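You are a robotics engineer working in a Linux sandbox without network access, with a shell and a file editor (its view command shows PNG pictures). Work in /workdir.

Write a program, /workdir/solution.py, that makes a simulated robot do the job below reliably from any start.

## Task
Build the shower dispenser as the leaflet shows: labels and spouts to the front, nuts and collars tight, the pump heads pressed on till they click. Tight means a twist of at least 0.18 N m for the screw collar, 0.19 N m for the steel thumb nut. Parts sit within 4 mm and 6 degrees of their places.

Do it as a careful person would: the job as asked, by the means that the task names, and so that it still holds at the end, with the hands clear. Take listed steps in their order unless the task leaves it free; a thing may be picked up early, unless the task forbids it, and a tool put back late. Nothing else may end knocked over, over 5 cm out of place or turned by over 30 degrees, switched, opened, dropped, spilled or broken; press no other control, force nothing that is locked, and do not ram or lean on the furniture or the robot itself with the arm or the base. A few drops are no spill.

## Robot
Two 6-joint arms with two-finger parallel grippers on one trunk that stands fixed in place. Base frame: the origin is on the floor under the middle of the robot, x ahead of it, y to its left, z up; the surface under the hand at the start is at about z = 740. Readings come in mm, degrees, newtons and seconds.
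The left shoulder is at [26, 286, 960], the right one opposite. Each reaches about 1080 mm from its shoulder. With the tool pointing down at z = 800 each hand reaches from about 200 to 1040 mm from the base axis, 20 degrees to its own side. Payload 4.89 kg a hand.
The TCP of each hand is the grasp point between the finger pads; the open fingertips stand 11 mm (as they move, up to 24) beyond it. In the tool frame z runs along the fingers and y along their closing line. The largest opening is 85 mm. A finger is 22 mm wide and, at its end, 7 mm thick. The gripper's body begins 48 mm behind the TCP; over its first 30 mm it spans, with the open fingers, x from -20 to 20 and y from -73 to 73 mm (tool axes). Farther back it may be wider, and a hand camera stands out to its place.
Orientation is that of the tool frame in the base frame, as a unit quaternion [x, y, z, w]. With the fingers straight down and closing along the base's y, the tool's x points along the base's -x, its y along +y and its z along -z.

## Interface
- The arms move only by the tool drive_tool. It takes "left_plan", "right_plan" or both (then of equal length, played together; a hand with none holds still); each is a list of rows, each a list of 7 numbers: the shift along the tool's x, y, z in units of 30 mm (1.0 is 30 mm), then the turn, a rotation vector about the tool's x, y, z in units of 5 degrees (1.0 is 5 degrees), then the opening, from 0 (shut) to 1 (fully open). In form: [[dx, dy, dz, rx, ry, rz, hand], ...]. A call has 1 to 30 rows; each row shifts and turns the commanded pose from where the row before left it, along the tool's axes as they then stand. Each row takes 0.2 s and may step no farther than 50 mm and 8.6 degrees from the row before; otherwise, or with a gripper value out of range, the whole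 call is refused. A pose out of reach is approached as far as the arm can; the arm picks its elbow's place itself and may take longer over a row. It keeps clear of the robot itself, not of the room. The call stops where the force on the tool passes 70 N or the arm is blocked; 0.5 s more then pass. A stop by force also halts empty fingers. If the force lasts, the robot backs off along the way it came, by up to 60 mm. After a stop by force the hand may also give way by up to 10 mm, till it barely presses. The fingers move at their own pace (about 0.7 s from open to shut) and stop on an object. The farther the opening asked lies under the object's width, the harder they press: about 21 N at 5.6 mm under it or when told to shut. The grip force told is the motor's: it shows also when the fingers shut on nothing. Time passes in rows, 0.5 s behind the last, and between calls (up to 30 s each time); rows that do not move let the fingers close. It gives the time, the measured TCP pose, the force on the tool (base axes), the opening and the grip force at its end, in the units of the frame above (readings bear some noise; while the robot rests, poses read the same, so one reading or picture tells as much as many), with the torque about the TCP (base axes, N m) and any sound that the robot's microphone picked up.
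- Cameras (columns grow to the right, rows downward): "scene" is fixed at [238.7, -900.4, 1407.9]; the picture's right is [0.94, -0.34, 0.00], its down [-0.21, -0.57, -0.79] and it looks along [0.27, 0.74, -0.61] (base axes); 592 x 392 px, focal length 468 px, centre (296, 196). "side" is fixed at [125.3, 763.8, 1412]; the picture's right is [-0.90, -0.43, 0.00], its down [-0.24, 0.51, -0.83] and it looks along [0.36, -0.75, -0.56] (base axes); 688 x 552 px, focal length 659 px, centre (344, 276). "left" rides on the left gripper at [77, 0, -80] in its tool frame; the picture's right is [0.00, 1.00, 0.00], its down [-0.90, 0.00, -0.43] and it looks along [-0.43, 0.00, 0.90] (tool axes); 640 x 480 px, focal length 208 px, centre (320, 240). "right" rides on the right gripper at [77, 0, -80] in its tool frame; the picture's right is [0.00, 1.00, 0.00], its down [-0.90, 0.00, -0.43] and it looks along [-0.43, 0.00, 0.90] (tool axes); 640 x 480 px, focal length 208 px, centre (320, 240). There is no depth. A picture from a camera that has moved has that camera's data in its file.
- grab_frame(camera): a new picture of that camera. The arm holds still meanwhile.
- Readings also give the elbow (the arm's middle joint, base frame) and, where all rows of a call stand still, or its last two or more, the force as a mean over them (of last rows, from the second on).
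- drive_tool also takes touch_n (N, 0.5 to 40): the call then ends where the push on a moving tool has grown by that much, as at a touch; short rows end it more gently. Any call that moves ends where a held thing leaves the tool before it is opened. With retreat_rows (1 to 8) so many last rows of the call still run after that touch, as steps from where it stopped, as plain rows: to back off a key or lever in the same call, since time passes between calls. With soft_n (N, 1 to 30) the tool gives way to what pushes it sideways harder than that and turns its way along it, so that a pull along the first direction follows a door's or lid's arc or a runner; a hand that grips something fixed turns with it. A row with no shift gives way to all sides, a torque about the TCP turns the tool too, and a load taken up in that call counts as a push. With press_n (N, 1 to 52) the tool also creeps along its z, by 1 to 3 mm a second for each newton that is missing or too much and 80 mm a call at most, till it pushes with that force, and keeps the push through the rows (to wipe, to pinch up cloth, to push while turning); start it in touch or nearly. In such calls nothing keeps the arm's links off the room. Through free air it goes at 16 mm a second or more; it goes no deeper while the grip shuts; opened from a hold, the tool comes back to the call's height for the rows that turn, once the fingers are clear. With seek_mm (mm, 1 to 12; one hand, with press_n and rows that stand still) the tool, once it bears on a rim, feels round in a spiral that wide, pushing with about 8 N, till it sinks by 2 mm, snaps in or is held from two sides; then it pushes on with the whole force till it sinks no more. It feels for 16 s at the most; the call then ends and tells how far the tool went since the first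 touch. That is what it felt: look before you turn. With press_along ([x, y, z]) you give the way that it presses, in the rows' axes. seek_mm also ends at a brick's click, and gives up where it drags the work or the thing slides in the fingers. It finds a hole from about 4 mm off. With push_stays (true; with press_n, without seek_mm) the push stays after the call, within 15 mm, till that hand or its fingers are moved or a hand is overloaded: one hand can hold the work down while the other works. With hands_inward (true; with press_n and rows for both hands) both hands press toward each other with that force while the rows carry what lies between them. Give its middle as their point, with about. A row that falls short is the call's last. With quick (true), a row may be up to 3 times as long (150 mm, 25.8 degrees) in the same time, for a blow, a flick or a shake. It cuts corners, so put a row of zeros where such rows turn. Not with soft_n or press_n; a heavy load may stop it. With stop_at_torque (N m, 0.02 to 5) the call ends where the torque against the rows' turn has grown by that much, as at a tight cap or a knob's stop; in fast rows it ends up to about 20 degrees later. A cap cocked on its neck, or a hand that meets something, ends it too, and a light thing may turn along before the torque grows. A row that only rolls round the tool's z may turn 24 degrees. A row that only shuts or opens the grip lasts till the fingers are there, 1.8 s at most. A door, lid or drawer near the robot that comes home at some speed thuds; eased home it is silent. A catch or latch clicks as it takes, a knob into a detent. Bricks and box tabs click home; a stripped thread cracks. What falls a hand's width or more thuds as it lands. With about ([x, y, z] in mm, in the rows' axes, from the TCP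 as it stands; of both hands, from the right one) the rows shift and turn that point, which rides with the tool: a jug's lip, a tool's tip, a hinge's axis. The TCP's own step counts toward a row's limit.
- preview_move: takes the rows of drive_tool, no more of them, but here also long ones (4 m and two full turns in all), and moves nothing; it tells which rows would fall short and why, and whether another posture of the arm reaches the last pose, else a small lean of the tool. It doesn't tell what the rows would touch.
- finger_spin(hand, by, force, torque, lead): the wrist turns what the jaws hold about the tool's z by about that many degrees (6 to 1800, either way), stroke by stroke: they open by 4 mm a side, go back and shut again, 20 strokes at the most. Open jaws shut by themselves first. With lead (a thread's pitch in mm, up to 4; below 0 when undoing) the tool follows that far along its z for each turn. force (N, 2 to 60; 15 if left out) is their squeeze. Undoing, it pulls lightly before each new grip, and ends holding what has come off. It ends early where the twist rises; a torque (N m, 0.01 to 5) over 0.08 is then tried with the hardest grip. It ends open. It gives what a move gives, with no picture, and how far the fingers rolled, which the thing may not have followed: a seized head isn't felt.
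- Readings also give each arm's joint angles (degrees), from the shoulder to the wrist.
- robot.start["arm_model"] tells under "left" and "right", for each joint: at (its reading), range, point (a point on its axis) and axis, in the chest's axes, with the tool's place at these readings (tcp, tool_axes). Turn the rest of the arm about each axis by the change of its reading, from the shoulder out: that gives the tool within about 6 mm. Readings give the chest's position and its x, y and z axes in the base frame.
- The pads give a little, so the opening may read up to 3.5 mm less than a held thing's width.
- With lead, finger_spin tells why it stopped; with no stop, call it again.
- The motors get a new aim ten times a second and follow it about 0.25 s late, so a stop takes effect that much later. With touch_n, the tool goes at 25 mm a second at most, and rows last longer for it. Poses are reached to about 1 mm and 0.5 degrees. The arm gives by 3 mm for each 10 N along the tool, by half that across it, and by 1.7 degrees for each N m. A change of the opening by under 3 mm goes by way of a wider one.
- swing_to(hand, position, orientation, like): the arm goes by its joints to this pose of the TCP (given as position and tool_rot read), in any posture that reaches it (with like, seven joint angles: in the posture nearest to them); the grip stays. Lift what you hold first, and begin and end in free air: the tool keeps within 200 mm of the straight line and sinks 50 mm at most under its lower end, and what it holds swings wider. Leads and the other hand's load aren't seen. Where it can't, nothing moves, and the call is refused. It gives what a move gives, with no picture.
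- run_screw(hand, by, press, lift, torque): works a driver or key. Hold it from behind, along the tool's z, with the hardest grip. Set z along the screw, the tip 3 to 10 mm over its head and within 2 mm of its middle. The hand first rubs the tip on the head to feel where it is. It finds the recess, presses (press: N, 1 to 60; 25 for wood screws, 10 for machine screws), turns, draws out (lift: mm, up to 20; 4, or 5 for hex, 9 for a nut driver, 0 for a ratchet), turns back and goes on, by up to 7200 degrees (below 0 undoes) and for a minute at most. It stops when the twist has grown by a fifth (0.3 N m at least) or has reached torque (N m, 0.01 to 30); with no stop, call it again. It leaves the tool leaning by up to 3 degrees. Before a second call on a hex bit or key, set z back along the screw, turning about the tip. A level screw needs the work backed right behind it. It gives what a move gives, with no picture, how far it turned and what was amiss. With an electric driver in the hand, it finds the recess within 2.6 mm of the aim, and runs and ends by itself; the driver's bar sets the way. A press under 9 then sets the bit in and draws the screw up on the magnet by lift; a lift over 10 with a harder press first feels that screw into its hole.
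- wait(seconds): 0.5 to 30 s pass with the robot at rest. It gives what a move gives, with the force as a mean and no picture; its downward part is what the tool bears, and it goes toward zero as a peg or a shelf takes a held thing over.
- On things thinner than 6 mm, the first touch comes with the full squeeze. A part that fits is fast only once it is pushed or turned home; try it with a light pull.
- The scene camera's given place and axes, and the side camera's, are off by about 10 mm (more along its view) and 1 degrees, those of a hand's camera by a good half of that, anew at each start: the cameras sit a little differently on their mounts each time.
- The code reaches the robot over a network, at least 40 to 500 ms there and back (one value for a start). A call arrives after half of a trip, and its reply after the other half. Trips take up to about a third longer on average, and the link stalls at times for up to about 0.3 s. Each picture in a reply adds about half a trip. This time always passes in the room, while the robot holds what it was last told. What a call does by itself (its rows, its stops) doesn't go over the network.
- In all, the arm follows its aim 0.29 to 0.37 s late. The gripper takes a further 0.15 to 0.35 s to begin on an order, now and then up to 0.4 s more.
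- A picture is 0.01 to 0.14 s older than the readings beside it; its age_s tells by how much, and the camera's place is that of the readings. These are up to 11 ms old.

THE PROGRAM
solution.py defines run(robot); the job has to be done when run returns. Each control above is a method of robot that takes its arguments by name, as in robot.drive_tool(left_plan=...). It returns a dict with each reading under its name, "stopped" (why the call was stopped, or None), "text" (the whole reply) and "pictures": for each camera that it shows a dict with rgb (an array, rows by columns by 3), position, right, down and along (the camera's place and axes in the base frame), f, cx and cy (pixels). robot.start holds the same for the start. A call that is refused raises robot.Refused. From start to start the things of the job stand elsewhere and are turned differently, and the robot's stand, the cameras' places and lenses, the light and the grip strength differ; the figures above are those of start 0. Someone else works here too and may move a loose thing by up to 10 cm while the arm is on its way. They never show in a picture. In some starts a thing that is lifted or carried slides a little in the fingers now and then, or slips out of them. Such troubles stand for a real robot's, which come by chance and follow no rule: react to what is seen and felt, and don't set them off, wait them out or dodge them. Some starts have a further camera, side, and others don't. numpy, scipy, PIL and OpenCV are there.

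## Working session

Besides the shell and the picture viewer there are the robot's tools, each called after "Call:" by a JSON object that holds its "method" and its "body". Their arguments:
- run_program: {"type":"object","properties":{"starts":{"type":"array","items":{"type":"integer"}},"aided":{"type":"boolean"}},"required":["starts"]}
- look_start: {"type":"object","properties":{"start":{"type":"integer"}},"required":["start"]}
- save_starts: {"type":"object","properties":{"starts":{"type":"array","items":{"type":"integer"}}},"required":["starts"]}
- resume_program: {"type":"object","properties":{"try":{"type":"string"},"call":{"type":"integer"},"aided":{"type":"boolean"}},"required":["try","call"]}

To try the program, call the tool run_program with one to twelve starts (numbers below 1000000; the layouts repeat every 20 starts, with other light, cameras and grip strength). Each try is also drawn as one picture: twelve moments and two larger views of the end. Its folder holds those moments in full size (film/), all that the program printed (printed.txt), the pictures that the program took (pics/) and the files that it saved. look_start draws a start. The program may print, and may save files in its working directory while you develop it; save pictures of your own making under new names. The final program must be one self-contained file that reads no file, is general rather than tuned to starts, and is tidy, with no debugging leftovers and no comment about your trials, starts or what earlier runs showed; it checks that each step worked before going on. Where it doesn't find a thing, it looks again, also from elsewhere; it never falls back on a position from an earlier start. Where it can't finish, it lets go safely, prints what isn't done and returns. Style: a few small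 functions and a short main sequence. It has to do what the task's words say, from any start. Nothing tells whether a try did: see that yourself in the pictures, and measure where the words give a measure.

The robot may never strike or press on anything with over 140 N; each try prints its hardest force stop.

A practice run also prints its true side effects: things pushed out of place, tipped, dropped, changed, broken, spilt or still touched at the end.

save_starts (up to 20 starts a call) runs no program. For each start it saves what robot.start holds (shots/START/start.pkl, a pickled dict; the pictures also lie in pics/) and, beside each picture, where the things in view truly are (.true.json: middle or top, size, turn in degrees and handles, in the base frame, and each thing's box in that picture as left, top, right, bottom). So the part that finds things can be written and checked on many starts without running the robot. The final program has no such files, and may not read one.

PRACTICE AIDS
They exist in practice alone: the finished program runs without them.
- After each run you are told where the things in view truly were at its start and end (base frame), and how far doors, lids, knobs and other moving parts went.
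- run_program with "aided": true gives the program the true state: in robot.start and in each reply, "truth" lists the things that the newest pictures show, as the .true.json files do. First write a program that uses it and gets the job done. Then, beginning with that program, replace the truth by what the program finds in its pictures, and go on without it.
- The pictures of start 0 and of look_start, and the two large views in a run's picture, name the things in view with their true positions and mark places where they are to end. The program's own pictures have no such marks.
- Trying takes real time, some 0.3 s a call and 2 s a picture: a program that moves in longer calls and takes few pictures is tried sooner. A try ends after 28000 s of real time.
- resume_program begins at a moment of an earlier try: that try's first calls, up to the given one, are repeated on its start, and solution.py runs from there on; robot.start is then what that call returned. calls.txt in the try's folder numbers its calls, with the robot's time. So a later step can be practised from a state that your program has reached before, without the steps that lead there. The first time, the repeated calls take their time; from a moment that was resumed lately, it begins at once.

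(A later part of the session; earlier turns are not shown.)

Call:
{"method": "run_program", "body": {"starts": [220,221,222,223,224,226,228,229,255,236], "aided": true}}

```text
start 220: the program ran to its end; ended at 1527 s after 716 calls; force stops 0; side effects: none; picture: runs/035_start220/film.png
truly, at the start (base frame, mm): dispenser bracket middle [574.0, -76.0, 799.0], turned -100.0 degrees; orange shampoo bottle middle [487.0, 412.0, 796.0], turned -27.0 degrees; pump middle [599.0, -340.0, 809.0], turned -90.0 degrees; cream conditioner bottle middle [715.0, 253.0, 796.0], turned 126.0 degrees; pump middle [599.0, -400.0, 809.0], turned -90.0 degrees; green body wash bottle middle [837.0, 77.0, 796.0], turned 8.0 degrees; pump middle [599.0, -460.0, 809.0], turned -90.0 degrees; lock bar middle [464.0, -100.0, 756.0], turned -90.0 degrees; screw collar middle [422.0, -319.0, 749.0], turned -62.0 degrees; pump head middle [427.0, 134.0, 750.0], turned -89.0 degrees; screw collar middle [544.0, -436.0, 749.0], turned -85.0 degrees; pump head middle [476.0, 184.0, 750.0], turned -110.0 degrees; screw collar middle [456.0, -501.0, 749.0], turned -122.0 degrees; pump head middle [497.0, 254.0, 750.0], turned -75.0 degrees; steel thumb nut middle [524.0, 130.0, 747.0], turned -73.0 degrees; steel thumb nut middle [557.0, 234.0, 747.0], turned 7.0 degrees
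truly, at the end (base frame, mm): dispenser bracket middle [574.0, -75.0, 799.0], turned -100.0 degrees; orange shampoo bottle middle [585.0, 2.0, 804.0], turned -98.0 degrees; pump middle [572.0, -75.0, 830.0], turned -58.0 degrees; cream conditioner bottle middle [572.0, -75.0, 804.0], turned -99.0 degrees; pump middle [586.0, 2.0, 830.0], turned -59.0 degrees; green body wash bottle middle [558.0, -152.0, 804.0], turned -99.0 degrees; pump middle [559.0, -152.0, 830.0], turned -56.0 degrees; lock bar middle [572.0, -74.0, 837.0], turned -100.0 degrees; screw collar middle [585.0, 2.0, 857.0], turned -55.0 degrees; pump head middle [561.0, -73.0, 891.0], turned -100.0 degrees; screw collar middle [558.0, -152.0, 857.0], turned -74.0 degrees; pump head middle [547.0, -150.0, 891.0], turned -101.0 degrees; screw collar middle [572.0, -75.0, 857.0], turned -86.0 degrees; pump head middle [574.0, 4.0, 891.0], turned -101.0 degrees; steel thumb nut middle [596.0, 60.0, 848.0], turned -114.0 degrees; steel thumb nut middle [548.0, -210.0, 848.0], turned -60.0 degrees
The dispenser is built.

start 221: the program ran to its end; ended at 1800 s after 782 calls; force stops 0; side effects: none; picture: runs/035_start221/film.png
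truly, at the start (base frame, mm): dispenser bracket middle [623.0, 47.0, 799.0], turned 104.0 degrees; orange shampoo bottle middle [663.0, 324.0, 796.0], turned -179.0 degrees; pump middle [649.0, -190.0, 809.0], turned -90.0 degrees; cream conditioner bottle middle [818.0, 514.0, 796.0], turned 170.0 degrees; pump middle [649.0, -250.0, 809.0], turned -90.0 degrees; green body wash bottle middle [705.0, 479.0, 796.0], turned 58.0 degrees; pump middle [649.0, -310.0, 809.0], turned -90.0 degrees; lock bar middle [514.0, 50.0, 756.0], turned -90.0 degrees; screw collar middle [459.0, -118.0, 749.0], turned -81.0 degrees; pump head middle [577.0, 330.0, 750.0], turned -129.0 degrees; screw collar middle [523.0, -254.0, 749.0], turned -96.0 degrees; pump head middle [511.0, 274.0, 750.0], turned -88.0 degrees; screw collar middle [507.0, -324.0, 749.0], turned -118.0 degrees; pump head middle [558.0, 494.0, 750.0], turned -100.0 degrees; steel thumb nut middle [584.0, 258.0, 747.0], turned -72.0 degrees; steel thumb nut middle [565.0, 419.0, 747.0], turned -113.0 degrees
truly, at the end (base frame, mm): dispenser bracket middle [623.0, 47.0, 799.0], turned 104.0 degrees; orange shampoo bottle middle [644.0, -28.0, 804.0], turned 106.0 degrees; pump middle [625.0, 48.0, 830.0], turned -60.0 degrees; cream conditioner bottle middle [625.0, 48.0, 804.0], turned 105.0 degrees; pump middle [604.0, 123.0, 830.0], turned -59.0 degrees; green body wash bottle middle [605.0, 123.0, 804.0], turned 105.0 degrees; pump middle [644.0, -29.0, 830.0], turned -62.0 degrees; lock bar middle [624.0, 46.0, 837.0], turned -76.0 degrees; screw collar middle [605.0, 123.0, 857.0], turned -72.0 degrees; pump head middle [636.0, 50.0, 891.0], turned 104.0 degrees; screw collar middle [644.0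, -28.0, 857.0], turned -91.0 degrees; pump head middle [656.0, -26.0, 891.0], turned 102.0 degrees; screw collar middle [625.0, 48.0, 857.0], turned -94.0 degrees; pump head middle [616.0, 126.0, 891.0], turned 104.0 degrees; steel thumb nut middle [591.0, 180.0, 848.0], turned -91.0 degrees; steel thumb nut middle [658.0, -86.0, 848.0], turned 166.0 degrees
The dispenser is built.

start 222: the program ran to its end; ended at 1580 s after 768 calls; force stops 0; side effects: none; picture: runs/035_start222/film.png
truly, at the start (base frame, mm): dispenser bracket middle [616.0, -61.0, 799.0], turned -102.0 degrees; orange shampoo bottle middle [731.0, 53.0, 796.0], turned 32.0 degrees; pump middle [649.0, -290.0, 809.0], turned -90.0 degrees; cream conditioner bottle middle [688.0, 274.0, 796.0], turned -11.0 degrees; pump middle [649.0, -350.0, 809.0], turned -90.0 degrees; green body wash bottle middle [809.0, 287.0, 796.0], turned -121.0 degrees; pump middle [649.0, -410.0, 809.0], turned -90.0 degrees; lock bar middle [511.0, -49.0, 756.0], turned -89.0 degrees; screw collar middle [502.0, -262.0, 749.0], turned -101.0 degrees; pump head middle [484.0, 189.0, 750.0], turned -90.0 degrees; screw collar middle [556.0, -270.0, 749.0], turned -88.0 degrees; pump head middle [591.0, 283.0, 750.0], turned 49.0 degrees; screw collar middle [509.0, -412.0, 749.0], turned 12.0 degrees; pump head middle [513.0, 297.0, 750.0], turned 48.0 degrees; steel thumb nut middle [580.0, 227.0, 747.0], turned -99.0 degrees; steel thumb nut middle [664.0, 184.0, 747.0], turned -114.0 degrees
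truly, at the end (base frame, mm): dispenser bracket middle [616.0, -61.0, 799.0], turned -101.0 degrees; orange shampoo bottle middle [628.0, 15.0, 804.0], turned -102.0 degrees; pump middle [614.0, -61.0, 830.0], turned -78.0 degrees; cream conditioner bottle middle [614.0, -61.0, 804.0], turned -100.0 degrees; pump middle [629.0, 15.0, 830.0], turned -45.0 degrees; green body wash bottle middle [599.0, -137.0, 804.0], turned -100.0 degrees; pump middle [598.0, -137.0, 830.0], turned -66.0 degrees; lock bar middle [615.0, -61.0, 837.0], turned -101.0 degrees; screw collar middle [614.0, -61.0, 857.0], turned -99.0 degrees; pump head middle [617.0, 18.0, 891.0], turned -101.0 degrees; screw collar middle [599.0, -137.0, 857.0], turned -85.0 degrees; pump head middle [587.0, -135.0, 891.0], turned -101.0 degrees; screw collar middle [628.0, 15.0, 857.0], turned 45.0 degrees; pump head middle [603.0, -56.0, 891.0], turned -116.0 degrees; steel thumb nut middle [587.0, -195.0, 848.0], turned -164.0 degrees; steel thumb nut middle [641.0, 73.0, 848.0], turned -156.0 degrees
A spout is not seen to point to the front.
The dispenser is built.

start 223: the program ran to its end; ended at 1497 s after 743 calls; force stops 0; side effects: none; picture: runs/035_start223/film.png
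truly, at the start (base frame, mm): dispenser bracket middle [620.0, -44.0, 799.0], turned -83.0 degrees; orange shampoo bottle middle [786.0, 253.0, 796.0], turned -111.0 degrees; pump middle [649.0, -340.0, 809.0], turned -90.0 degrees; cream conditioner bottle middle [693.0, 175.0, 796.0], turned -127.0 degrees; pump middle [649.0, -400.0, 809.0], turned -90.0 degrees; green body wash bottle middle [500.0, 351.0, 796.0], turned -33.0 degrees; pump middle [649.0, -460.0, 809.0], turned -90.0 degrees; lock bar middle [514.0, -100.0, 756.0], turned -90.0 degrees; screw collar middle [550.0, -303.0, 749.0], turned 174.0 degrees; pump head middle [474.0, 99.0, 750.0], turned -74.0 degrees; screw collar middle [593.0, -379.0, 749.0], turned -112.0 degrees; pump head middle [510.0, 178.0, 750.0], turned -86.0 degrees; screw collar middle [508.0, -431.0, 749.0], turned -155.0 degrees; pump head middle [616.0, 227.0, 750.0], turned 41.0 degrees; steel thumb nut middle [617.0, 169.0, 747.0], turned -89.0 degrees; steel thumb nut middle [697.0, 268.0, 747.0], turned -4.0 degrees
truly, at the end (base frame, mm): dispenser bracket middle [620.0, -44.0, 799.0], turned -83.0 degrees; orange shampoo bottle middle [609.0, 32.0, 804.0], turned -83.0 degrees; pump middle [618.0, -45.0, 830.0], turned -64.0 degrees; cream conditioner bottle middle [618.0, -44.0, 804.0], turned -81.0 degrees; pump middle [609.0, 33.0, 830.0], turned -56.0 degrees; green body wash bottle middle [628.0, -122.0, 804.0], turned -82.0 degrees; pump middle [628.0, -122.0, 830.0], turned -51.0 degrees; lock bar middle [619.0, -44.0, 837.0], turned -83.0 degrees; screw collar middle [618.0, -44.0, 857.0], turned 178.0 degrees; pump head middle [617.0, -123.0, 891.0], turned -83.0 degrees; screw collar middle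 [628.0, -122.0, 857.0], turned -101.0 degrees; pump head middle [606.0, -46.0, 891.0], turned -84.0 degrees; screw collar middle [609.0, 32.0, 857.0], turned -101.0 degrees; pump head middle [597.0, 31.0, 891.0], turned -83.0 degrees; steel thumb nut middle [635.0, -180.0, 848.0], turned -158.0 degrees; steel thumb nut middle [601.0, 92.0, 848.0], turned -59.0 degrees
Trouble: the collar is not seen where it was.
The dispenser is built.

start 224: the program ran to its end; ended at 1548 s after 701 calls; force stops 0; side effects: none; picture: runs/035_start224/film.png
truly, at the start (base frame, mm): dispenser bracket middle [639.0, -145.0, 799.0], turned 81.0 degrees; orange shampoo bottle middle [750.0, 177.0, 796.0], turned -11.0 degrees; pump middle [599.0, -340.0, 809.0], turned -90.0 degrees; cream conditioner bottle middle [627.0, 212.0, 796.0], turned -102.0 degrees; pump middle [599.0, -400.0, 809.0], turned -90.0 degrees; green body wash bottle middle [585.0, 104.0, 796.0], turned 179.0 degrees; pump middle [599.0, -460.0, 809.0], turned -90.0 degrees; lock bar middle [464.0, -100.0, 756.0], turned -90.0 degrees; screw collar middle [477.0, -291.0, 749.0], turned 86.0 degrees; pump head middle [463.0, 87.0, 750.0], turned -103.0 degrees; screw collar middle [512.0, -361.0, 749.0], turned -97.0 degrees; pump head middle [527.0, 208.0, 750.0], turned -132.0 degrees; screw collar middle [430.0, -406.0, 749.0], turned -8.0 degrees; pump head middle [437.0, 304.0, 750.0], turned -73.0 degrees; steel thumb nut middle [652.0, 84.0, 747.0], turned -171.0 degrees; steel thumb nut middle [522.0, 278.0, 747.0], turned -81.0 degrees
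truly, at the end (base frame, mm): dispenser bracket middle [639.0, -144.0, 799.0], turned 81.0 degrees; orange shampoo bottle middle [629.0, -221.0, 804.0], turned 81.0 degrees; pump middle [641.0, -146.0, 830.0], turned -81.0 degrees; cream conditioner bottle middle [641.0, -145.0, 804.0], turned 82.0 degrees; pump middle [652.0, -68.0, 830.0], turned -59.0 degrees; green body wash bottle middle [652.0, -68.0, 804.0], turned 79.0 degrees; pump middle [628.0, -221.0, 830.0], turned -57.0 degrees; lock bar middle [640.0, -145.0, 837.0], turned -99.0 degrees; screw collar middle [641.0, -145.0, 857.0], turned 80.0 degrees; pump head middle [640.0, -223.0, 891.0], turned 80.0 degrees; screw collar middle [629.0, -221.0, 857.0], turned -99.0 degrees; pump head middle [652.0, -147.0, 891.0], turned 81.0 degrees; screw collar middle [652.0, -68.0, 857.0], turned 18.0 degrees; pump head middle [663.0, -70.0, 891.0], turned 81.0 degrees; steel thumb nut middle [620.0, -280.0, 848.0], turned 134.0 degrees; steel thumb nut middle [661.0, -9.0, 848.0], turned -138.0 degrees
The dispenser is built.

start 226: the program ran to its end; ended at 1491 s after 713 calls; force stops 0; side effects: none; picture: runs/035_start226/film.png
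truly, at the start (base frame, mm): dispenser bracket middle [718.0, 4.0, 799.0], turned 87.0 degrees; orange shampoo bottle middle [896.0, 173.0, 796.0], turned -110.0 degrees; pump middle [699.0, -340.0, 809.0], turned -90.0 degrees; cream conditioner bottle middle [569.0, 381.0, 796.0], turned 28.0 degrees; pump middle [699.0, -400.0, 809.0], turned -90.0 degrees; green body wash bottle middle [816.0, 311.0, 796.0], turned 2.0 degrees; pump middle [699.0, -460.0, 809.0], turned -90.0 degrees; lock bar middle [564.0, -100.0, 756.0], turned -90.0 degrees; screw collar middle [631.0, -292.0, 749.0], turned 56.0 degrees; pump head middle [531.0, 119.0, 750.0], turned -60.0 degrees; screw collar middle [518.0, -375.0, 749.0], turned -142.0 degrees; pump head middle [655.0, 266.0, 750.0], turned -84.0 degrees; screw collar middle [600.0, -519.0, 749.0], turned -73.0 degrees; pump head middle [578.0, 208.0, 750.0], turned 124.0 degrees; steel thumb nut middle [630.0, 140.0, 747.0], turned 115.0 degrees; steel thumb nut middle [724.0, 235.0, 747.0], turned -121.0 degrees
truly, at the end (base frame, mm): dispenser bracket middle [717.0, 4.0, 799.0], turned 87.0 degrees; orange shampoo bottle middle [715.0, -73.0, 804.0], turned 88.0 degrees; pump middle [719.0, 4.0, 830.0], turned -64.0 degrees; cream conditioner bottle middle [719.0, 4.0, 804.0], turned 89.0 degrees; pump middle [723.0, 82.0, 830.0], turned -50.0 degrees; green body wash bottle middle [723.0, 82.0, 804.0], turned 89.0 degrees; pump middle [715.0, -74.0, 830.0], turned -67.0 degrees; lock bar middle [719.0, 4.0, 837.0], turned -93.0 degrees; screw collar middle [715.0, -73.0, 857.0], turned 54.0 degrees; pump head middle [731.0, 4.0, 891.0], turned 87.0 degrees; screw collar middle [723.0, 82.0, 857.0], turned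 -108.0 degrees; pump head middle [735.0, 81.0, 891.0], turned 87.0 degrees; screw collar middle [719.0, 4.0, 857.0], turned -28.0 degrees; pump head middle [727.0, -74.0, 891.0], turned 86.0 degrees; steel thumb nut middle [712.0, -133.0, 848.0], turned 84.0 degrees; steel thumb nut middle [726.0, 141.0, 848.0], turned -170.0 degrees
The dispenser is built.

start 228: the program ran to its end; ended at 1424 s after 718 calls; force stops 0; side effects: none; picture: runs/035_start228/film.png
truly, at the start (base frame, mm): dispenser bracket middle [678.0, 12.0, 799.0], turned -83.0 degrees; orange shampoo bottle middle [713.0, 289.0, 796.0], turned -9.0 degrees; pump middle [599.0, -190.0, 809.0], turned -90.0 degrees; cream conditioner bottle middle [754.0, 441.0, 796.0], turned -23.0 degrees; pump middle [599.0, -250.0, 809.0], turned -90.0 degrees; green body wash bottle middle [574.0, 75.0, 796.0], turned -3.0 degrees; pump middle [599.0, -310.0, 809.0], turned -90.0 degrees; lock bar middle [465.0, 49.0, 756.0], turned -89.0 degrees; screw collar middle [497.0, -192.0, 749.0], turned -97.0 degrees; pump head middle [502.0, 250.0, 750.0], turned -80.0 degrees; screw collar middle [482.0, -255.0, 749.0], turned 78.0 degrees; pump head middle [470.0, 338.0, 750.0], turned -82.0 degrees; screw collar middle [423.0, -247.0, 749.0], turned 89.0 degrees; pump head middle [582.0, 424.0, 750.0], turned -140.0 degrees; steel thumb nut middle [652.0, 336.0, 747.0], turned -98.0 degrees; steel thumb nut middle [566.0, 260.0, 747.0], turned -62.0 degrees
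truly, at the end (base frame, mm): dispenser bracket middle [677.0, 12.0, 799.0], turned -83.0 degrees; orange shampoo bottle middle [666.0, 88.0, 804.0], turned -83.0 degrees; pump middle [676.0, 12.0, 830.0], turned -82.0 degrees; cream conditioner bottle middle [675.0, 12.0, 804.0], turned -81.0 degrees; pump middle [666.0, 89.0, 830.0], turned -52.0 degrees; green body wash bottle middle [685.0, -66.0, 804.0], turned -81.0 degrees; pump middle [686.0, -66.0, 830.0], turned -67.0 degrees; lock bar middle [675.0, 12.0, 837.0], turned -83.0 degrees; screw collar middle [666.0, 88.0, 857.0], turned -101.0 degrees; pump head middle [674.0, -67.0, 891.0], turned -82.0 degrees; screw collar middle [685.0, -66.0, 857.0], turned 85.0 degrees; pump head middle [664.0, 11.0, 891.0], turned -83.0 degrees; screw collar middle [675.0, 12.0, 857.0], turned 99.0 degrees; pump head middle [654.0, 87.0, 891.0], turned -83.0 degrees; steel thumb nut middle [658.0, 148.0, 848.0], turned -136.0 degrees; steel thumb nut middle [692.0, -124.0, 848.0], turned -133.0 degrees
The dispenser is built.

start 229: the program ran to its end; ended at 1606 s after 800 calls; force stops 0; side effects: none; picture: runs/035_start229/film.png
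truly, at the start (base frame, mm): dispenser bracket middle [608.0, -40.0, 799.0], turned -87.0 degrees; orange shampoo bottle middle [614.0, 201.0, 796.0], turned 0.0 degrees; pump middle [649.0, -240.0, 809.0], turned -90.0 degrees; cream conditioner bottle middle [732.0, 125.0, 796.0], turned -64.0 degrees; pump middle [649.0, -300.0, 809.0], turned -90.0 degrees; green body wash bottle middle [527.0, 486.0, 796.0], turned -166.0 degrees; pump middle [649.0, -360.0, 809.0], turned -90.0 degrees; lock bar middle [514.0, 0.0, 756.0], turned -90.0 degrees; screw collar middle [449.0, -127.0, 749.0], turned -86.0 degrees; pump head middle [499.0, 199.0, 750.0], turned -109.0 degrees; screw collar middle [551.0, -281.0, 749.0], turned -52.0 degrees; pump head middle [512.0, 257.0, 750.0], turned -66.0 degrees; screw collar middle [481.0, -352.0, 749.0], turned -130.0 degrees; pump head middle [621.0, 431.0, 750.0], turned 116.0 degrees; steel thumb nut middle [651.0, 291.0, 747.0], turned 48.0 degrees; steel thumb nut middle [711.0, 229.0, 747.0], turned -111.0 degrees
truly, at the end (base frame, mm): dispenser bracket middle [620.0, -40.0, 799.0], turned -87.0 degrees; orange shampoo bottle middle [614.0, 37.0, 804.0], turned -87.0 degrees; pump middle [618.0, -40.0, 830.0], turned -72.0 degrees; cream conditioner bottle middle [618.0, -40.0, 804.0], turned -85.0 degrees; pump middle [614.0, 38.0, 830.0], turned -59.0 degrees; green body wash bottle middle [622.0, -118.0, 804.0], turned -86.0 degrees; pump middle [622.0, -118.0, 830.0], turned -70.0 degrees; lock bar middle [618.0, -39.0, 837.0], turned -87.0 degrees; screw collar middle [622.0, -118.0, 857.0], turned -102.0 degrees; pump head middle [610.0, -119.0, 891.0], turned -87.0 degrees; screw collar middle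 [618.0, -40.0, 857.0], turned -42.0 degrees; pump head middle [607.0, -40.0, 891.0], turned -87.0 degrees; screw collar middle [614.0, 37.0, 857.0], turned -102.0 degrees; pump head middle [603.0, 37.0, 891.0], turned -87.0 degrees; steel thumb nut middle [626.0, -177.0, 848.0], turned -20.0 degrees; steel thumb nut middle [611.0, 97.0, 848.0], turned -154.0 degrees
Trouble: the bottle has left the fingers.
Trouble: the bottle has left the fingers.
Trouble: the head has left the fingers.
The dispenser is built.

start 255: the program ran to its end; ended at 1823 s after 952 calls; force stops 0; side effects: none; picture: runs/035_start255/film.png
truly, at the start (base frame, mm): dispenser bracket middle [587.0, -43.0, 799.0], turned 96.0 degrees; orange shampoo bottle middle [629.0, 443.0, 796.0], turned -154.0 degrees; pump middle [599.0, -240.0, 809.0], turned -90.0 degrees; cream conditioner bottle middle [838.0, 220.0, 796.0], turned 27.0 degrees; pump middle [599.0, -300.0, 809.0], turned -90.0 degrees; green body wash bottle middle [545.0, 476.0, 796.0], turned -179.0 degrees; pump middle [599.0, -360.0, 809.0], turned -90.0 degrees; lock bar middle [464.0, 0.0, 756.0], turned -90.0 degrees; screw collar middle [403.0, -221.0, 749.0], turned -85.0 degrees; pump head middle [588.0, 211.0, 750.0], turned -60.0 degrees; screw collar middle [473.0, -283.0, 749.0], turned 7.0 degrees; pump head middle [445.0, 279.0, 750.0], turned -77.0 degrees; screw collar middle [424.0, -381.0, 749.0], turned -68.0 degrees; pump head middle [503.0, 421.0, 750.0], turned -93.0 degrees; steel thumb nut middle [518.0, 220.0, 747.0], turned -73.0 degrees; steel thumb nut middle [571.0, 376.0, 747.0], turned -106.0 degrees
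truly, at the end (base frame, mm): dispenser bracket middle [587.0, -43.0, 799.0], turned 96.0 degrees; orange shampoo bottle middle [598.0, -121.0, 804.0], turned 97.0 degrees; pump middle [589.0, -42.0, 830.0], turned -75.0 degrees; cream conditioner bottle middle [589.0, -43.0, 804.0], turned 94.0 degrees; pump middle [581.0, 34.0, 830.0], turned -50.0 degrees; green body wash bottle middle [581.0, 34.0, 804.0], turned 97.0 degrees; pump middle [599.0, -121.0, 830.0], turned -60.0 degrees; lock bar middle [588.0, -42.0, 837.0], turned -84.0 degrees; screw collar middle [581.0, 34.0, 857.0], turned -73.0 degrees; pump head middle [610.0, -119.0, 891.0], turned 96.0 degrees; screw collar middle [598.0, -121.0, 857.0], turned 12.0 degrees; pump head middle [600.0, -41.0, 891.0], turned 96.0 degrees; screw collar middle [589.0, -43.0, 857.0], turned -55.0 degrees; pump head middle [592.0, 36.0, 891.0], turned 96.0 degrees; steel thumb nut middle [574.0, 93.0, 848.0], turned -75.0 degrees; steel thumb nut middle [604.0, -179.0, 848.0], turned 172.0 degrees
Trouble: the bar has left the fingers.
Trouble: the nut is not seen where it was.
Trouble: the fingers have missed the nut.
The dispenser is built.

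start 236: the program ran to its end; ended at 1479 s after 681 calls; force stops 0; side effects: none; picture: runs/035_start236/film.png
truly, at the start (base frame, mm): dispenser bracket middle [681.0, 16.0, 799.0], turned -76.0 degrees; orange shampoo bottle middle [719.0, 336.0, 796.0], turned -136.0 degrees; pump middle [699.0, -190.0, 809.0], turned -90.0 degrees; cream conditioner bottle middle [782.0, 438.0, 796.0], turned -53.0 degrees; pump middle [699.0, -250.0, 809.0], turned -90.0 degrees; green body wash bottle middle [663.0, 483.0, 796.0], turned -37.0 degrees; pump middle [699.0, -310.0, 809.0], turned -90.0 degrees; lock bar middle [564.0, 50.0, 756.0], turned -90.0 degrees; screw collar middle [529.0, -167.0, 749.0], turned -97.0 degrees; pump head middle [571.0, 258.0, 750.0], turned -114.0 degrees; screw collar middle [586.0, -257.0, 749.0], turned -171.0 degrees; pump head middle [529.0, 341.0, 750.0], turned -86.0 degrees; screw collar middle [655.0, -357.0, 749.0], turned -92.0 degrees; pump head middle [561.0, 480.0, 750.0], turned -67.0 degrees; steel thumb nut middle [712.0, 224.0, 747.0], turned -113.0 degrees; steel thumb nut middle [625.0, 384.0, 747.0], turned -104.0 degrees
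truly, at the end (base frame, mm): dispenser bracket middle [679.0, 16.0, 799.0], turned -76.0 degrees; orange shampoo bottle middle [659.0, 91.0, 804.0], turned -74.0 degrees; pump middle [677.0, 15.0, 830.0], turned -65.0 degrees; cream conditioner bottle middle [677.0, 15.0, 804.0], turned -75.0 degrees; pump middle [659.0, 91.0, 830.0], turned -63.0 degrees; green body wash bottle middle [696.0, -60.0, 804.0], turned -75.0 degrees; pump middle [695.0, -60.0, 830.0], turned -82.0 degrees; lock bar middle [677.0, 16.0, 837.0], turned -77.0 degrees; screw collar middle [677.0, 15.0, 857.0], turned -99.0 degrees; pump head middle [665.0, 12.0, 891.0], turned -77.0 degrees; screw collar middle [659.0, 91.0, 857.0], turned -163.0 degrees; pump head middle [684.0, -63.0, 891.0], turned -77.0 degrees; screw collar middle [696.0, -60.0, 857.0], turned -136.0 degrees; pump head middle [648.0, 89.0, 891.0], turned -78.0 degrees; steel thumb nut middle [709.0, -118.0, 848.0], turned -174.0 degrees; steel thumb nut middle [645.0, 149.0, 848.0], turned -158.0 degrees
The dispenser is built.
```

```bash
cd /workdir; wc -l src/*.py; cat build.sh; cat src/f_job.py
```

```text
  237 src/a_shapes.py
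  304 src/b_vision.py
  168 src/c_arm.py
  227 src/d_bench.py
  302 src/e_handling.py
  178 src/f_job.py
 1416 total
#!/bin/bash
cd /workdir; cat src/[a-z]_*.py > sol.py; if [ "$1" = final ]; then cp sol.py solution.py; else cat sol.py dbg.py > solution.py; fi; python -m pyflakes sol.py 2>/dev/null; python -c "import sol"


# ---------------------------------------------------------------- the job

PITCHES = {'nut': 1, 'collar': 3}
TIGHT = 0.3


def tighten(bench, arm, part, seat):
    """Screws the part home, with the hand centred on the thread; takes it off again if it does not run true."""
    how, pitch = HANDLING[part.kind], PITCHES[part.kind]
    axis = frame(*(seat + part.pose)[:2, 3] / 2, seat[2, 3] + how.proud)
    arm.held = None
    arm.set_opening(how.loose)
    arm.settle(axis @ from_above(part.kind, yaw_of(arm.pose)).pose, 0.3)
    travel, tight = 0, False
    for _ in range(6):
        if not tight and travel < how.proud + 3:
            reply = arm.spin(by=min(1800, (how.proud + 3.5 - travel) * 360 / pitch), torque=TIGHT, lead=pitch)
            travel += reply['fingers rolled'] * pitch / 360
            tight = 'rose to the torque' in (reply['stopped'] or '')
    if tight and travel > how.proud - 1.5:
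        return let_go(arm, part)
    for _ in range(4):
        arm.spin(by=-1800, torque=2 * TIGHT, lead=-pitch)
        if abs(arm.width - how.width) < 4:
            part.pose = arm.pose @ inv(from_above(part.kind, 0).pose)
            arm.hold(part)
            break
    raise Trouble(f'the {part.kind} has not run home on its thread')


def press_on(bench, arm, part, seat):
    """Takes hold of the head anew where it rests on its stem, turns its spout to the front and presses it till it clicks."""
    how, turn = HANDLING[part.kind], yaw_of(inv(arm.grip))
    let_go(arm, part)
    if not arm.clicked:
        part.pose = raised(seat, how.proud)
        grasp(bench, arm, part, from_above(part.kind, turn))
        arm.settle(frame(*part.pose[:3, 3], yaw_of(seat)) @ inv(arm.grip))
        arm.lower(raised(arm.pose, -how.proud - 8), 19)
        let_go(arm, part)
    if not arm.clicked:
        arm.set_opening(0)
        arm.lower(raised(arm.pose, -45), 30)
        arm.move(raised(arm.pose, 35), step=15)
    if not arm.clicked:
        raise Trouble('the head has not clicked')


def leave(bench, arm, part, seat):
    let_go(arm, part)


def confirm(bench, arm, part, backs=(0, 60, -40)):
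    """Checks by sight that the part sits in its place, and leaves its pose as seen."""
    arm.opening = 85
    for back in backs:
        bench.go(arm, bench.vantage(arm, part.pose, part.pose[2, 3] + part.shape.height + 70, back))
        view = arm.look()
        if bench.spot_assembly(view) and bench.spot(part, [view], 6) and apart(part.pose, bench.seat(part.place)) < 3.5:
            return True
    return False


def point_spout(bench, head):
    """Turns the head on its stem till, seen from straight above, its spout points to the front."""
    for _ in range(4):
        try:
            if confirm(bench, bench.nearest_arm(head.pose), head, (70, 40, 0)):
                seat = bench.seat(head.place)
                if abs(wrap(yaw_of(head.pose) - yaw_of(seat))) < 3.5:
                    return
                if route := plan(bench, head, head.pose, seat):
                    grasp(bench, route.arm, head, route.hold)
                    route.arm.move(frame(*head.pose[:3, 3], yaw_of(seat)) @ inv(route.arm.grip), stop_at_torque=0.2)
                    let_go(route.arm, head)
        except Trouble as trouble:
            print(f'Trouble: {trouble}.')
            withdraw(bench, head)
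    print('A spout is not seen to point to the front.')


def withdraw(bench, part):
    """Opens the fingers and lifts the hands clear."""
    for arm in bench.arms:
        arm.held = None
        with suppress(Trouble):
            if arm.pose[2, 3] < 950:
                arm.set_opening(max(arm.width, HANDLING[part.kind].loose))
                arm.move(arm.climb(arm.pose, 950)[0], step=15)


def recover(bench, part):
    """Frees the hands after a step that failed; a part that is still held goes back where it came from."""
    part.place = None
    for arm in bench.arms:
        with suppress(Trouble):
            if arm.held:
                set_down(bench, arm, part.origin)
        with suppress(Trouble):
            if arm.held:
                arm.lower(raised(arm.pose, TABLE - arm.pose[2, 3]), 5)
    withdraw(bench, part)


def install(bench, part, place):
    finish = {'nut': tighten, 'collar': tighten, 'head': press_on}.get(part.kind, leave)
    for attempt in range(8):
        try:
            if attempt and not bench.find(part):
                break
            arm = bring(bench, part, place)
            finish(bench, arm, part, bench.seat(place))
            part.place, part.pose = place, bench.seat(place)
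            if confirm(bench, arm, part):
                return
            if finish is not leave:
                return print(f'A {part.kind} is fast, but does not show clearly in its place.')
            raise Trouble(f'the {part.kind} is not seen in its place')
        except Trouble as trouble:
            print(f'Trouble: {trouble}.')
            recover(bench, part)
    raise Trouble(f'a {part.kind} could not be fitted')


def make_room(bench, bar):
    """Pushes the empty bracket off the bar, from inside its middle pocket, till a hand will fit between the two."""
    hand = apply(bar.pose @ from_above('bar', 0).pose, np.vstack([fingers(HANDLING['bar'].wide), HOUSING]))
    filled = [('bracket', frame()), *(('bottle', frame(x, 0, 8)) for x in POCKETS)]
    arm = bench.nearest_arm(bench.bracket.pose)
    for _ in range(3):
        locate_assembly(bench, arm)
        start = bench.bracket.pose
        away = -np.sign(apply(inv(start), bar.pose[:3, 3])[1])
        distance = next((y for y in range(50) if all(
            Thing(kind, start @ frame(0, y * away) @ place).distance(hand).min() > 2.5 for kind, place in filled)), 50)
        if distance < 2:
            return
        inside = min((start @ frame(z=14 + fingertip(15), yaw=yaw) @ DOWN for yaw in (90, -90)), key=lambda pose: abs(arm.twist(pose)))
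        arm.opening = 15
        bench.go(arm, raised(inside, 40))
        arm.lower(inside, 8)
        for push in (distance + 18, distance + 14):
            arm.move(frame(*start[:3, 1] * away * push) @ inside, step=4, touch_n=40)
        arm.move(raised(arm.pose, 80))
        arm.opening = 85
        bench.shift_assembly(start @ frame(0, away * (distance + 3)))


def build(bench):
    bench.survey()
    _, rack, bench.bracket, *bottles = (bench.pick(kind, colour) for kind, colour, *_ in STOCK[:6])
    bench.bracket.place = (0, 0)
    make_room(bench, bench.pick('bar'))
    for bottle, x in zip(bottles, POCKETS):
        install(bench, bottle, (x, 8))
    install(bench, bench.pick('bar'), (0, 93))
    for x in STUDS:
        install(bench, bench.pick('nut'), (x, 101))
    for kind, z in (('pump', 29), ('collar', 108), ('head', 141)):
        for x in sorted(POCKETS, key=lambda x: -apart(bench.seat((x, z)), rack.pose)):
            install(bench, bench.pick(kind), (x, z))
    for head in bench.all('head'):
        point_spout(bench, head)


def run(robot):
    bench = Bench(robot)
    try:
        build(bench)
        print('The dispenser is built.')
    except Trouble as trouble:
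        fitted = ', '.join(thing.kind for thing in bench.mounted() if thing is not bench.bracket) or 'nothing'
        print(f'The dispenser is not finished: {trouble}. Fitted so far: {fitted}.')
    for arm in bench.arms:
        with suppress(Trouble):
            bench.travel(arm, bench.berth(arm))
```

```bash
cd /workdir; cat lg.sh; cat x4.py; cat dbg.py; grep -n "ASKEW" runs/035_*/log.txt; wc -l runs/035_*/log.txt
```

```text
#!/bin/bash
# lg.sh run from to
awk -v a=$2 -v b=$3 '{n=$2; gsub(/[#\]]/,"",n); if ($1 !~ /^\[/ || (n+0>=a && n+0<=b)) print}' runs/$1/log.txt | sed -e 's/stopped in row/row/; s/(left hand)//; s/(right hand)//' | cut -c1-${4:-250}

# ======== experiment: turn one head askew before the spouts are checked
_point = point_spout; _Y = []
def point_spout(bench, head):
    if not _Y:
        _Y.append(1); rng = np.random.default_rng(int(abs(bench.arms[0].mount[0]) * 1e4))
        h = bench.all('head')[rng.integers(3)]; a = rng.choice([-1, 1]) * rng.choice([7, 12, 25, 50, 75, 120])
        h.pose = bench.seat(h.place); goal = h.pose @ frame(yaw=a); route = plan(bench, h, h.pose, goal)
        if route:
            _log('ASKEW', h.place, a); grasp(bench, route.arm, h, route.hold)
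            route.arm.move(frame(*h.pose[:3, 3], yaw_of(goal)) @ inv(route.arm.grip), stop_at_torque=0.2); let_go(route.arm, h)
        h.pose = bench.seat(h.place)
    _point(bench, head)


# ======== development logging
import time as _time, traceback as _tb, pickle as _pk
_LOG = open('log.txt', 'w', buffering=1); _S = dict(t=0, truth=[], n=0, snaps=[])
def _log(*a): print(f"[{_S['t']:.0f} #{_S['n']}]", *a, file=_LOG)
def _fmt(p): return f"({p[0,3]:.1f},{p[1,3]:.1f},{p[2,3]:.1f} y{yaw_of(p):.1f} t{tilt_of(p):.1f})"
def _true(thing):
    c = apply(thing.pose, [0, {'head': -11.7, 'bracket': 2}.get(thing.kind, 0), thing.shape.height / 2])
    T = [t for t in _S['truth'] if [k for k in ('bracket','bottle','bar','nut','collar','head','pump','leaflet','') if k in t['name']][0] == thing.kind]
    if not T: return ''
    t = min(T, key=lambda t: np.linalg.norm(c - t['centre']))
    return f" err{np.round(c - t['centre'], 1).tolist()} Tyaw {t['yaw']} Ttilt {t['tilt']}"
class _Robot:
    def __init__(s, r): s.r = r; s.start = r.start; s.Refused = r.Refused
    def __getattr__(s, name):
        f = getattr(s.r, name)
        def call(**k):
            r = f(**k); _S['n'] += 1
            if 'time' in r: _S['t'] = r['time']
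            if name == 'grab_frame': _S['truth'] = r.get('truth', [])
            opts = {a: b for a, b in k.items() if 'plan' not in a}
            if name != 'grab_frame':
                h = k.get('hand') or ('left' if 'left_plan' in k else 'right')
                extra = [l for l in r['text'].split('\n') if not l.startswith(('left_', 'right_', 'chest', 'time', 'left joints', 'right joints', 'truth'))]
                if opts or extra:
                    _log('   ', h[0], name if name != 'drive_tool' else '', opts, r[h + '_position'], 'F', r[h + '_ft_force'], 'w', r[h + '_gripper_width'], ' | '.join(extra).replace("the force on the tool changed by as much as was asked; the commanded pose now lies on the row's line, as far along as the tool got", 'TOUCH')[:330])
            return r
        return call
def _wrap(owner, name, after=None, before=None):
    f = getattr(owner, name) if owner else globals()[name]
    def g(*a, **k):
        if before: _log(name, before(*a, **k))
        r = f(*a, **k)
        if after: _log(name, after(r, *a, **k))
        return r
    setattr(owner, name, g) if owner else globals().__setitem__(name, g)
_refit = refit
def refit(thing, views, others=(), **k):
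    p0 = thing.pose; q = _refit(thing, views, others, **k); _S['q'] = round(q, 2)
    _S['snaps'].append((_S['n'], thing.kind, thing.colour, p0, thing.pose, q, [(o.kind, o.pose, o.colour, o.place) for o in others], k, [(v.n, v.tool, v.width, v.mount_, v.given) for v in views], _S['truth']))
    return q
_scan = scan
def scan(*a, **k):
    _S['q'] = None
    for i, p in enumerate(_scan(*a, **k)):
        if not i: _S['sc'] = round(p[0], 2)
        yield p
_identify = identify
def identify(part, others, views, reach):
    n = len(_S['snaps']); p0 = part.pose; r = _identify(part, others, views, reach); del _S['snaps'][n:]
    _S['snaps'].append((_S['n'], part.kind, part.colour, p0, r[1], r[0], [(o.kind, o.pose, o.colour, o.place) for o in others], dict(identify=reach), [(v.n, v.tool, v.width, v.mount_, v.given) for v in views], _S['truth']))
    _log('identify', part.kind, reach, f"q {r[0]:.2f}", _fmt(r[1]), _true(Thing(part.kind, r[1]))); return r
_vi = View.__init__
def _init(s, picture, mount):
    _vi(s, picture, mount); s.n, s.tool, s.width, s.mount_ = picture['n'], picture['tool'], picture['width'], np.copy(mount)
View.__init__ = _init
_pic = Arm.picture
Arm.picture = lambda s: _pic(s) | {'n': f"{_S['n']:03d}_{s.name}"}
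_wrap(Bench, 'spot', after=lambda r, b, t, v, reach=12, *a, **k: f"{t.kind} r{reach} {r} sc {_S['sc']} q {_S['q']} {_fmt(t.pose)}{_true(t)}")
_wrap(Bench, 'find', before=lambda b, t: t.kind)
_wrap(Bench, 'calibrate', after=lambda r, b, arm, p: f"{arm.name} {arm.mount.round(2).tolist()} {r and _fmt(r.pose)}")
_wrap(Bench, 'take_stock', after=lambda r, b, v: ' '.join(f"{t.kind}{_fmt(t.pose)}" for t in b.things))
_wrap(None, 'print_on', after=lambda r, b, side, *a: f"{side} {r}")
def _g(arm):
    g = arm.grip @ frame(z=HANDLING[arm.held.kind].tips + fingertip(HANDLING[arm.held.kind].width)); z = g[:3, 2]
    return f"in hand {g[:3,3].round(1).tolist()} lean x{np.degrees(z[0]):.1f} y{np.degrees(z[1]):.1f} turn {yaw_of(inv(arm.grip)):.1f}"
_wrap(None, 'regard', after=lambda r, arm, v: f"{arm.held.kind} slid {r:.1f} sc 0 q {fit(Thing(arm.held.kind, arm.held.pose), [v], slack=(.01,0,0,0,0,0), reaches=(1.2,)):.2f} w {arm.width} {_g(arm)} {_fmt(arm.held.pose)}{_true(arm.held)}")
_wrap(Bench, 'spot_assembly', after=lambda r, b, v, reach=8, *a: f"r{reach} {r} sc {_S['sc']} q {_S['q']} {_fmt(b.bracket.pose)}{_true(b.bracket)}")
_wrap(None, 'install', before=lambda b, p, pl: f"==== {p.kind} {p.colour} {_fmt(p.pose)} -> {pl} {_fmt(b.seat(pl))}")
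_wrap(None, 'grasp', before=lambda b, arm, p, hold: f"{arm.name} {_fmt(hold.pose)} w{hold.width} hand {_fmt(p.pose @ hold.pose)} twist {arm.twist(p.pose @ hold.pose):.0f}")
_wrap(None, 'set_down', before=lambda b, arm, goal, *a: f"{_fmt(goal)} hand {_fmt(goal @ inv(arm.grip))} twist {arm.twist(goal @ inv(arm.grip)):.0f}")
_wrap(None, 'offer', after=lambda r, b, arm, goal: f"{arm.held.kind} rests {r:.1f} off {apart(arm.held.pose, goal):.1f}")
_wrap(None, 'confirm', after=lambda r, b, arm, p, *a: f"{p.kind} {r} sc {_S['sc']} q {_S['q']}{_true(p)} yaw {yaw_of(p.pose):.1f}")
for _n in ('relay', 'recover', 'make_room', 'point_spout'): _wrap(None, _n, before=lambda *a: '')
_print = print
def print(*a, **k):
    _print(*a, **k)
    if 'file' not in k: _log('PRINT', *a)
_run = run
def run(robot):
    try: _run(_Robot(robot))
    except Exception: _log(_tb.format_exc()); _print(_tb.format_exc()[-600:])
    _pk.dump(_S['snaps'], open('snaps.pkl', 'wb')); _log('cpu', _time.process_time())
runs/035_start220/log.txt:351:[1464 #676] ASKEW (-78.0, 141) -7
runs/035_start221/log.txt:363:[1701 #730] ASKEW (-78.0, 141) -50
runs/035_start222/log.txt:329:[1402 #659] ASKEW (0.0, 141) -25
runs/035_start223/log.txt:332:[1412 #694] ASKEW (0.0, 141) -75
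runs/035_start224/log.txt:335:[1497 #666] ASKEW (78.0, 141) 50
runs/035_start226/log.txt:332:[1419 #669] ASKEW (78.0, 141) -25
runs/035_start228/log.txt:331:[1354 #675] ASKEW (0.0, 141) -7
runs/035_start229/log.txt:384:[1540 #758] ASKEW (0.0, 141) -7
runs/035_start236/log.txt:323:[1414 #644] ASKEW (-78.0, 141) -120
runs/035_start255/log.txt:401:[1753 #905] ASKEW (0.0, 141) 12
   376 runs/035_start220/log.txt
   388 runs/035_start221/log.txt
   373 runs/035_start222/log.txt
   357 runs/035_start223/log.txt
   360 runs/035_start224/log.txt
   357 runs/035_start226/log.txt
   356 runs/035_start228/log.txt
   409 runs/035_start229/log.txt
   348 runs/035_start236/log.txt
   426 runs/035_start255/log.txt
  3750 total
```

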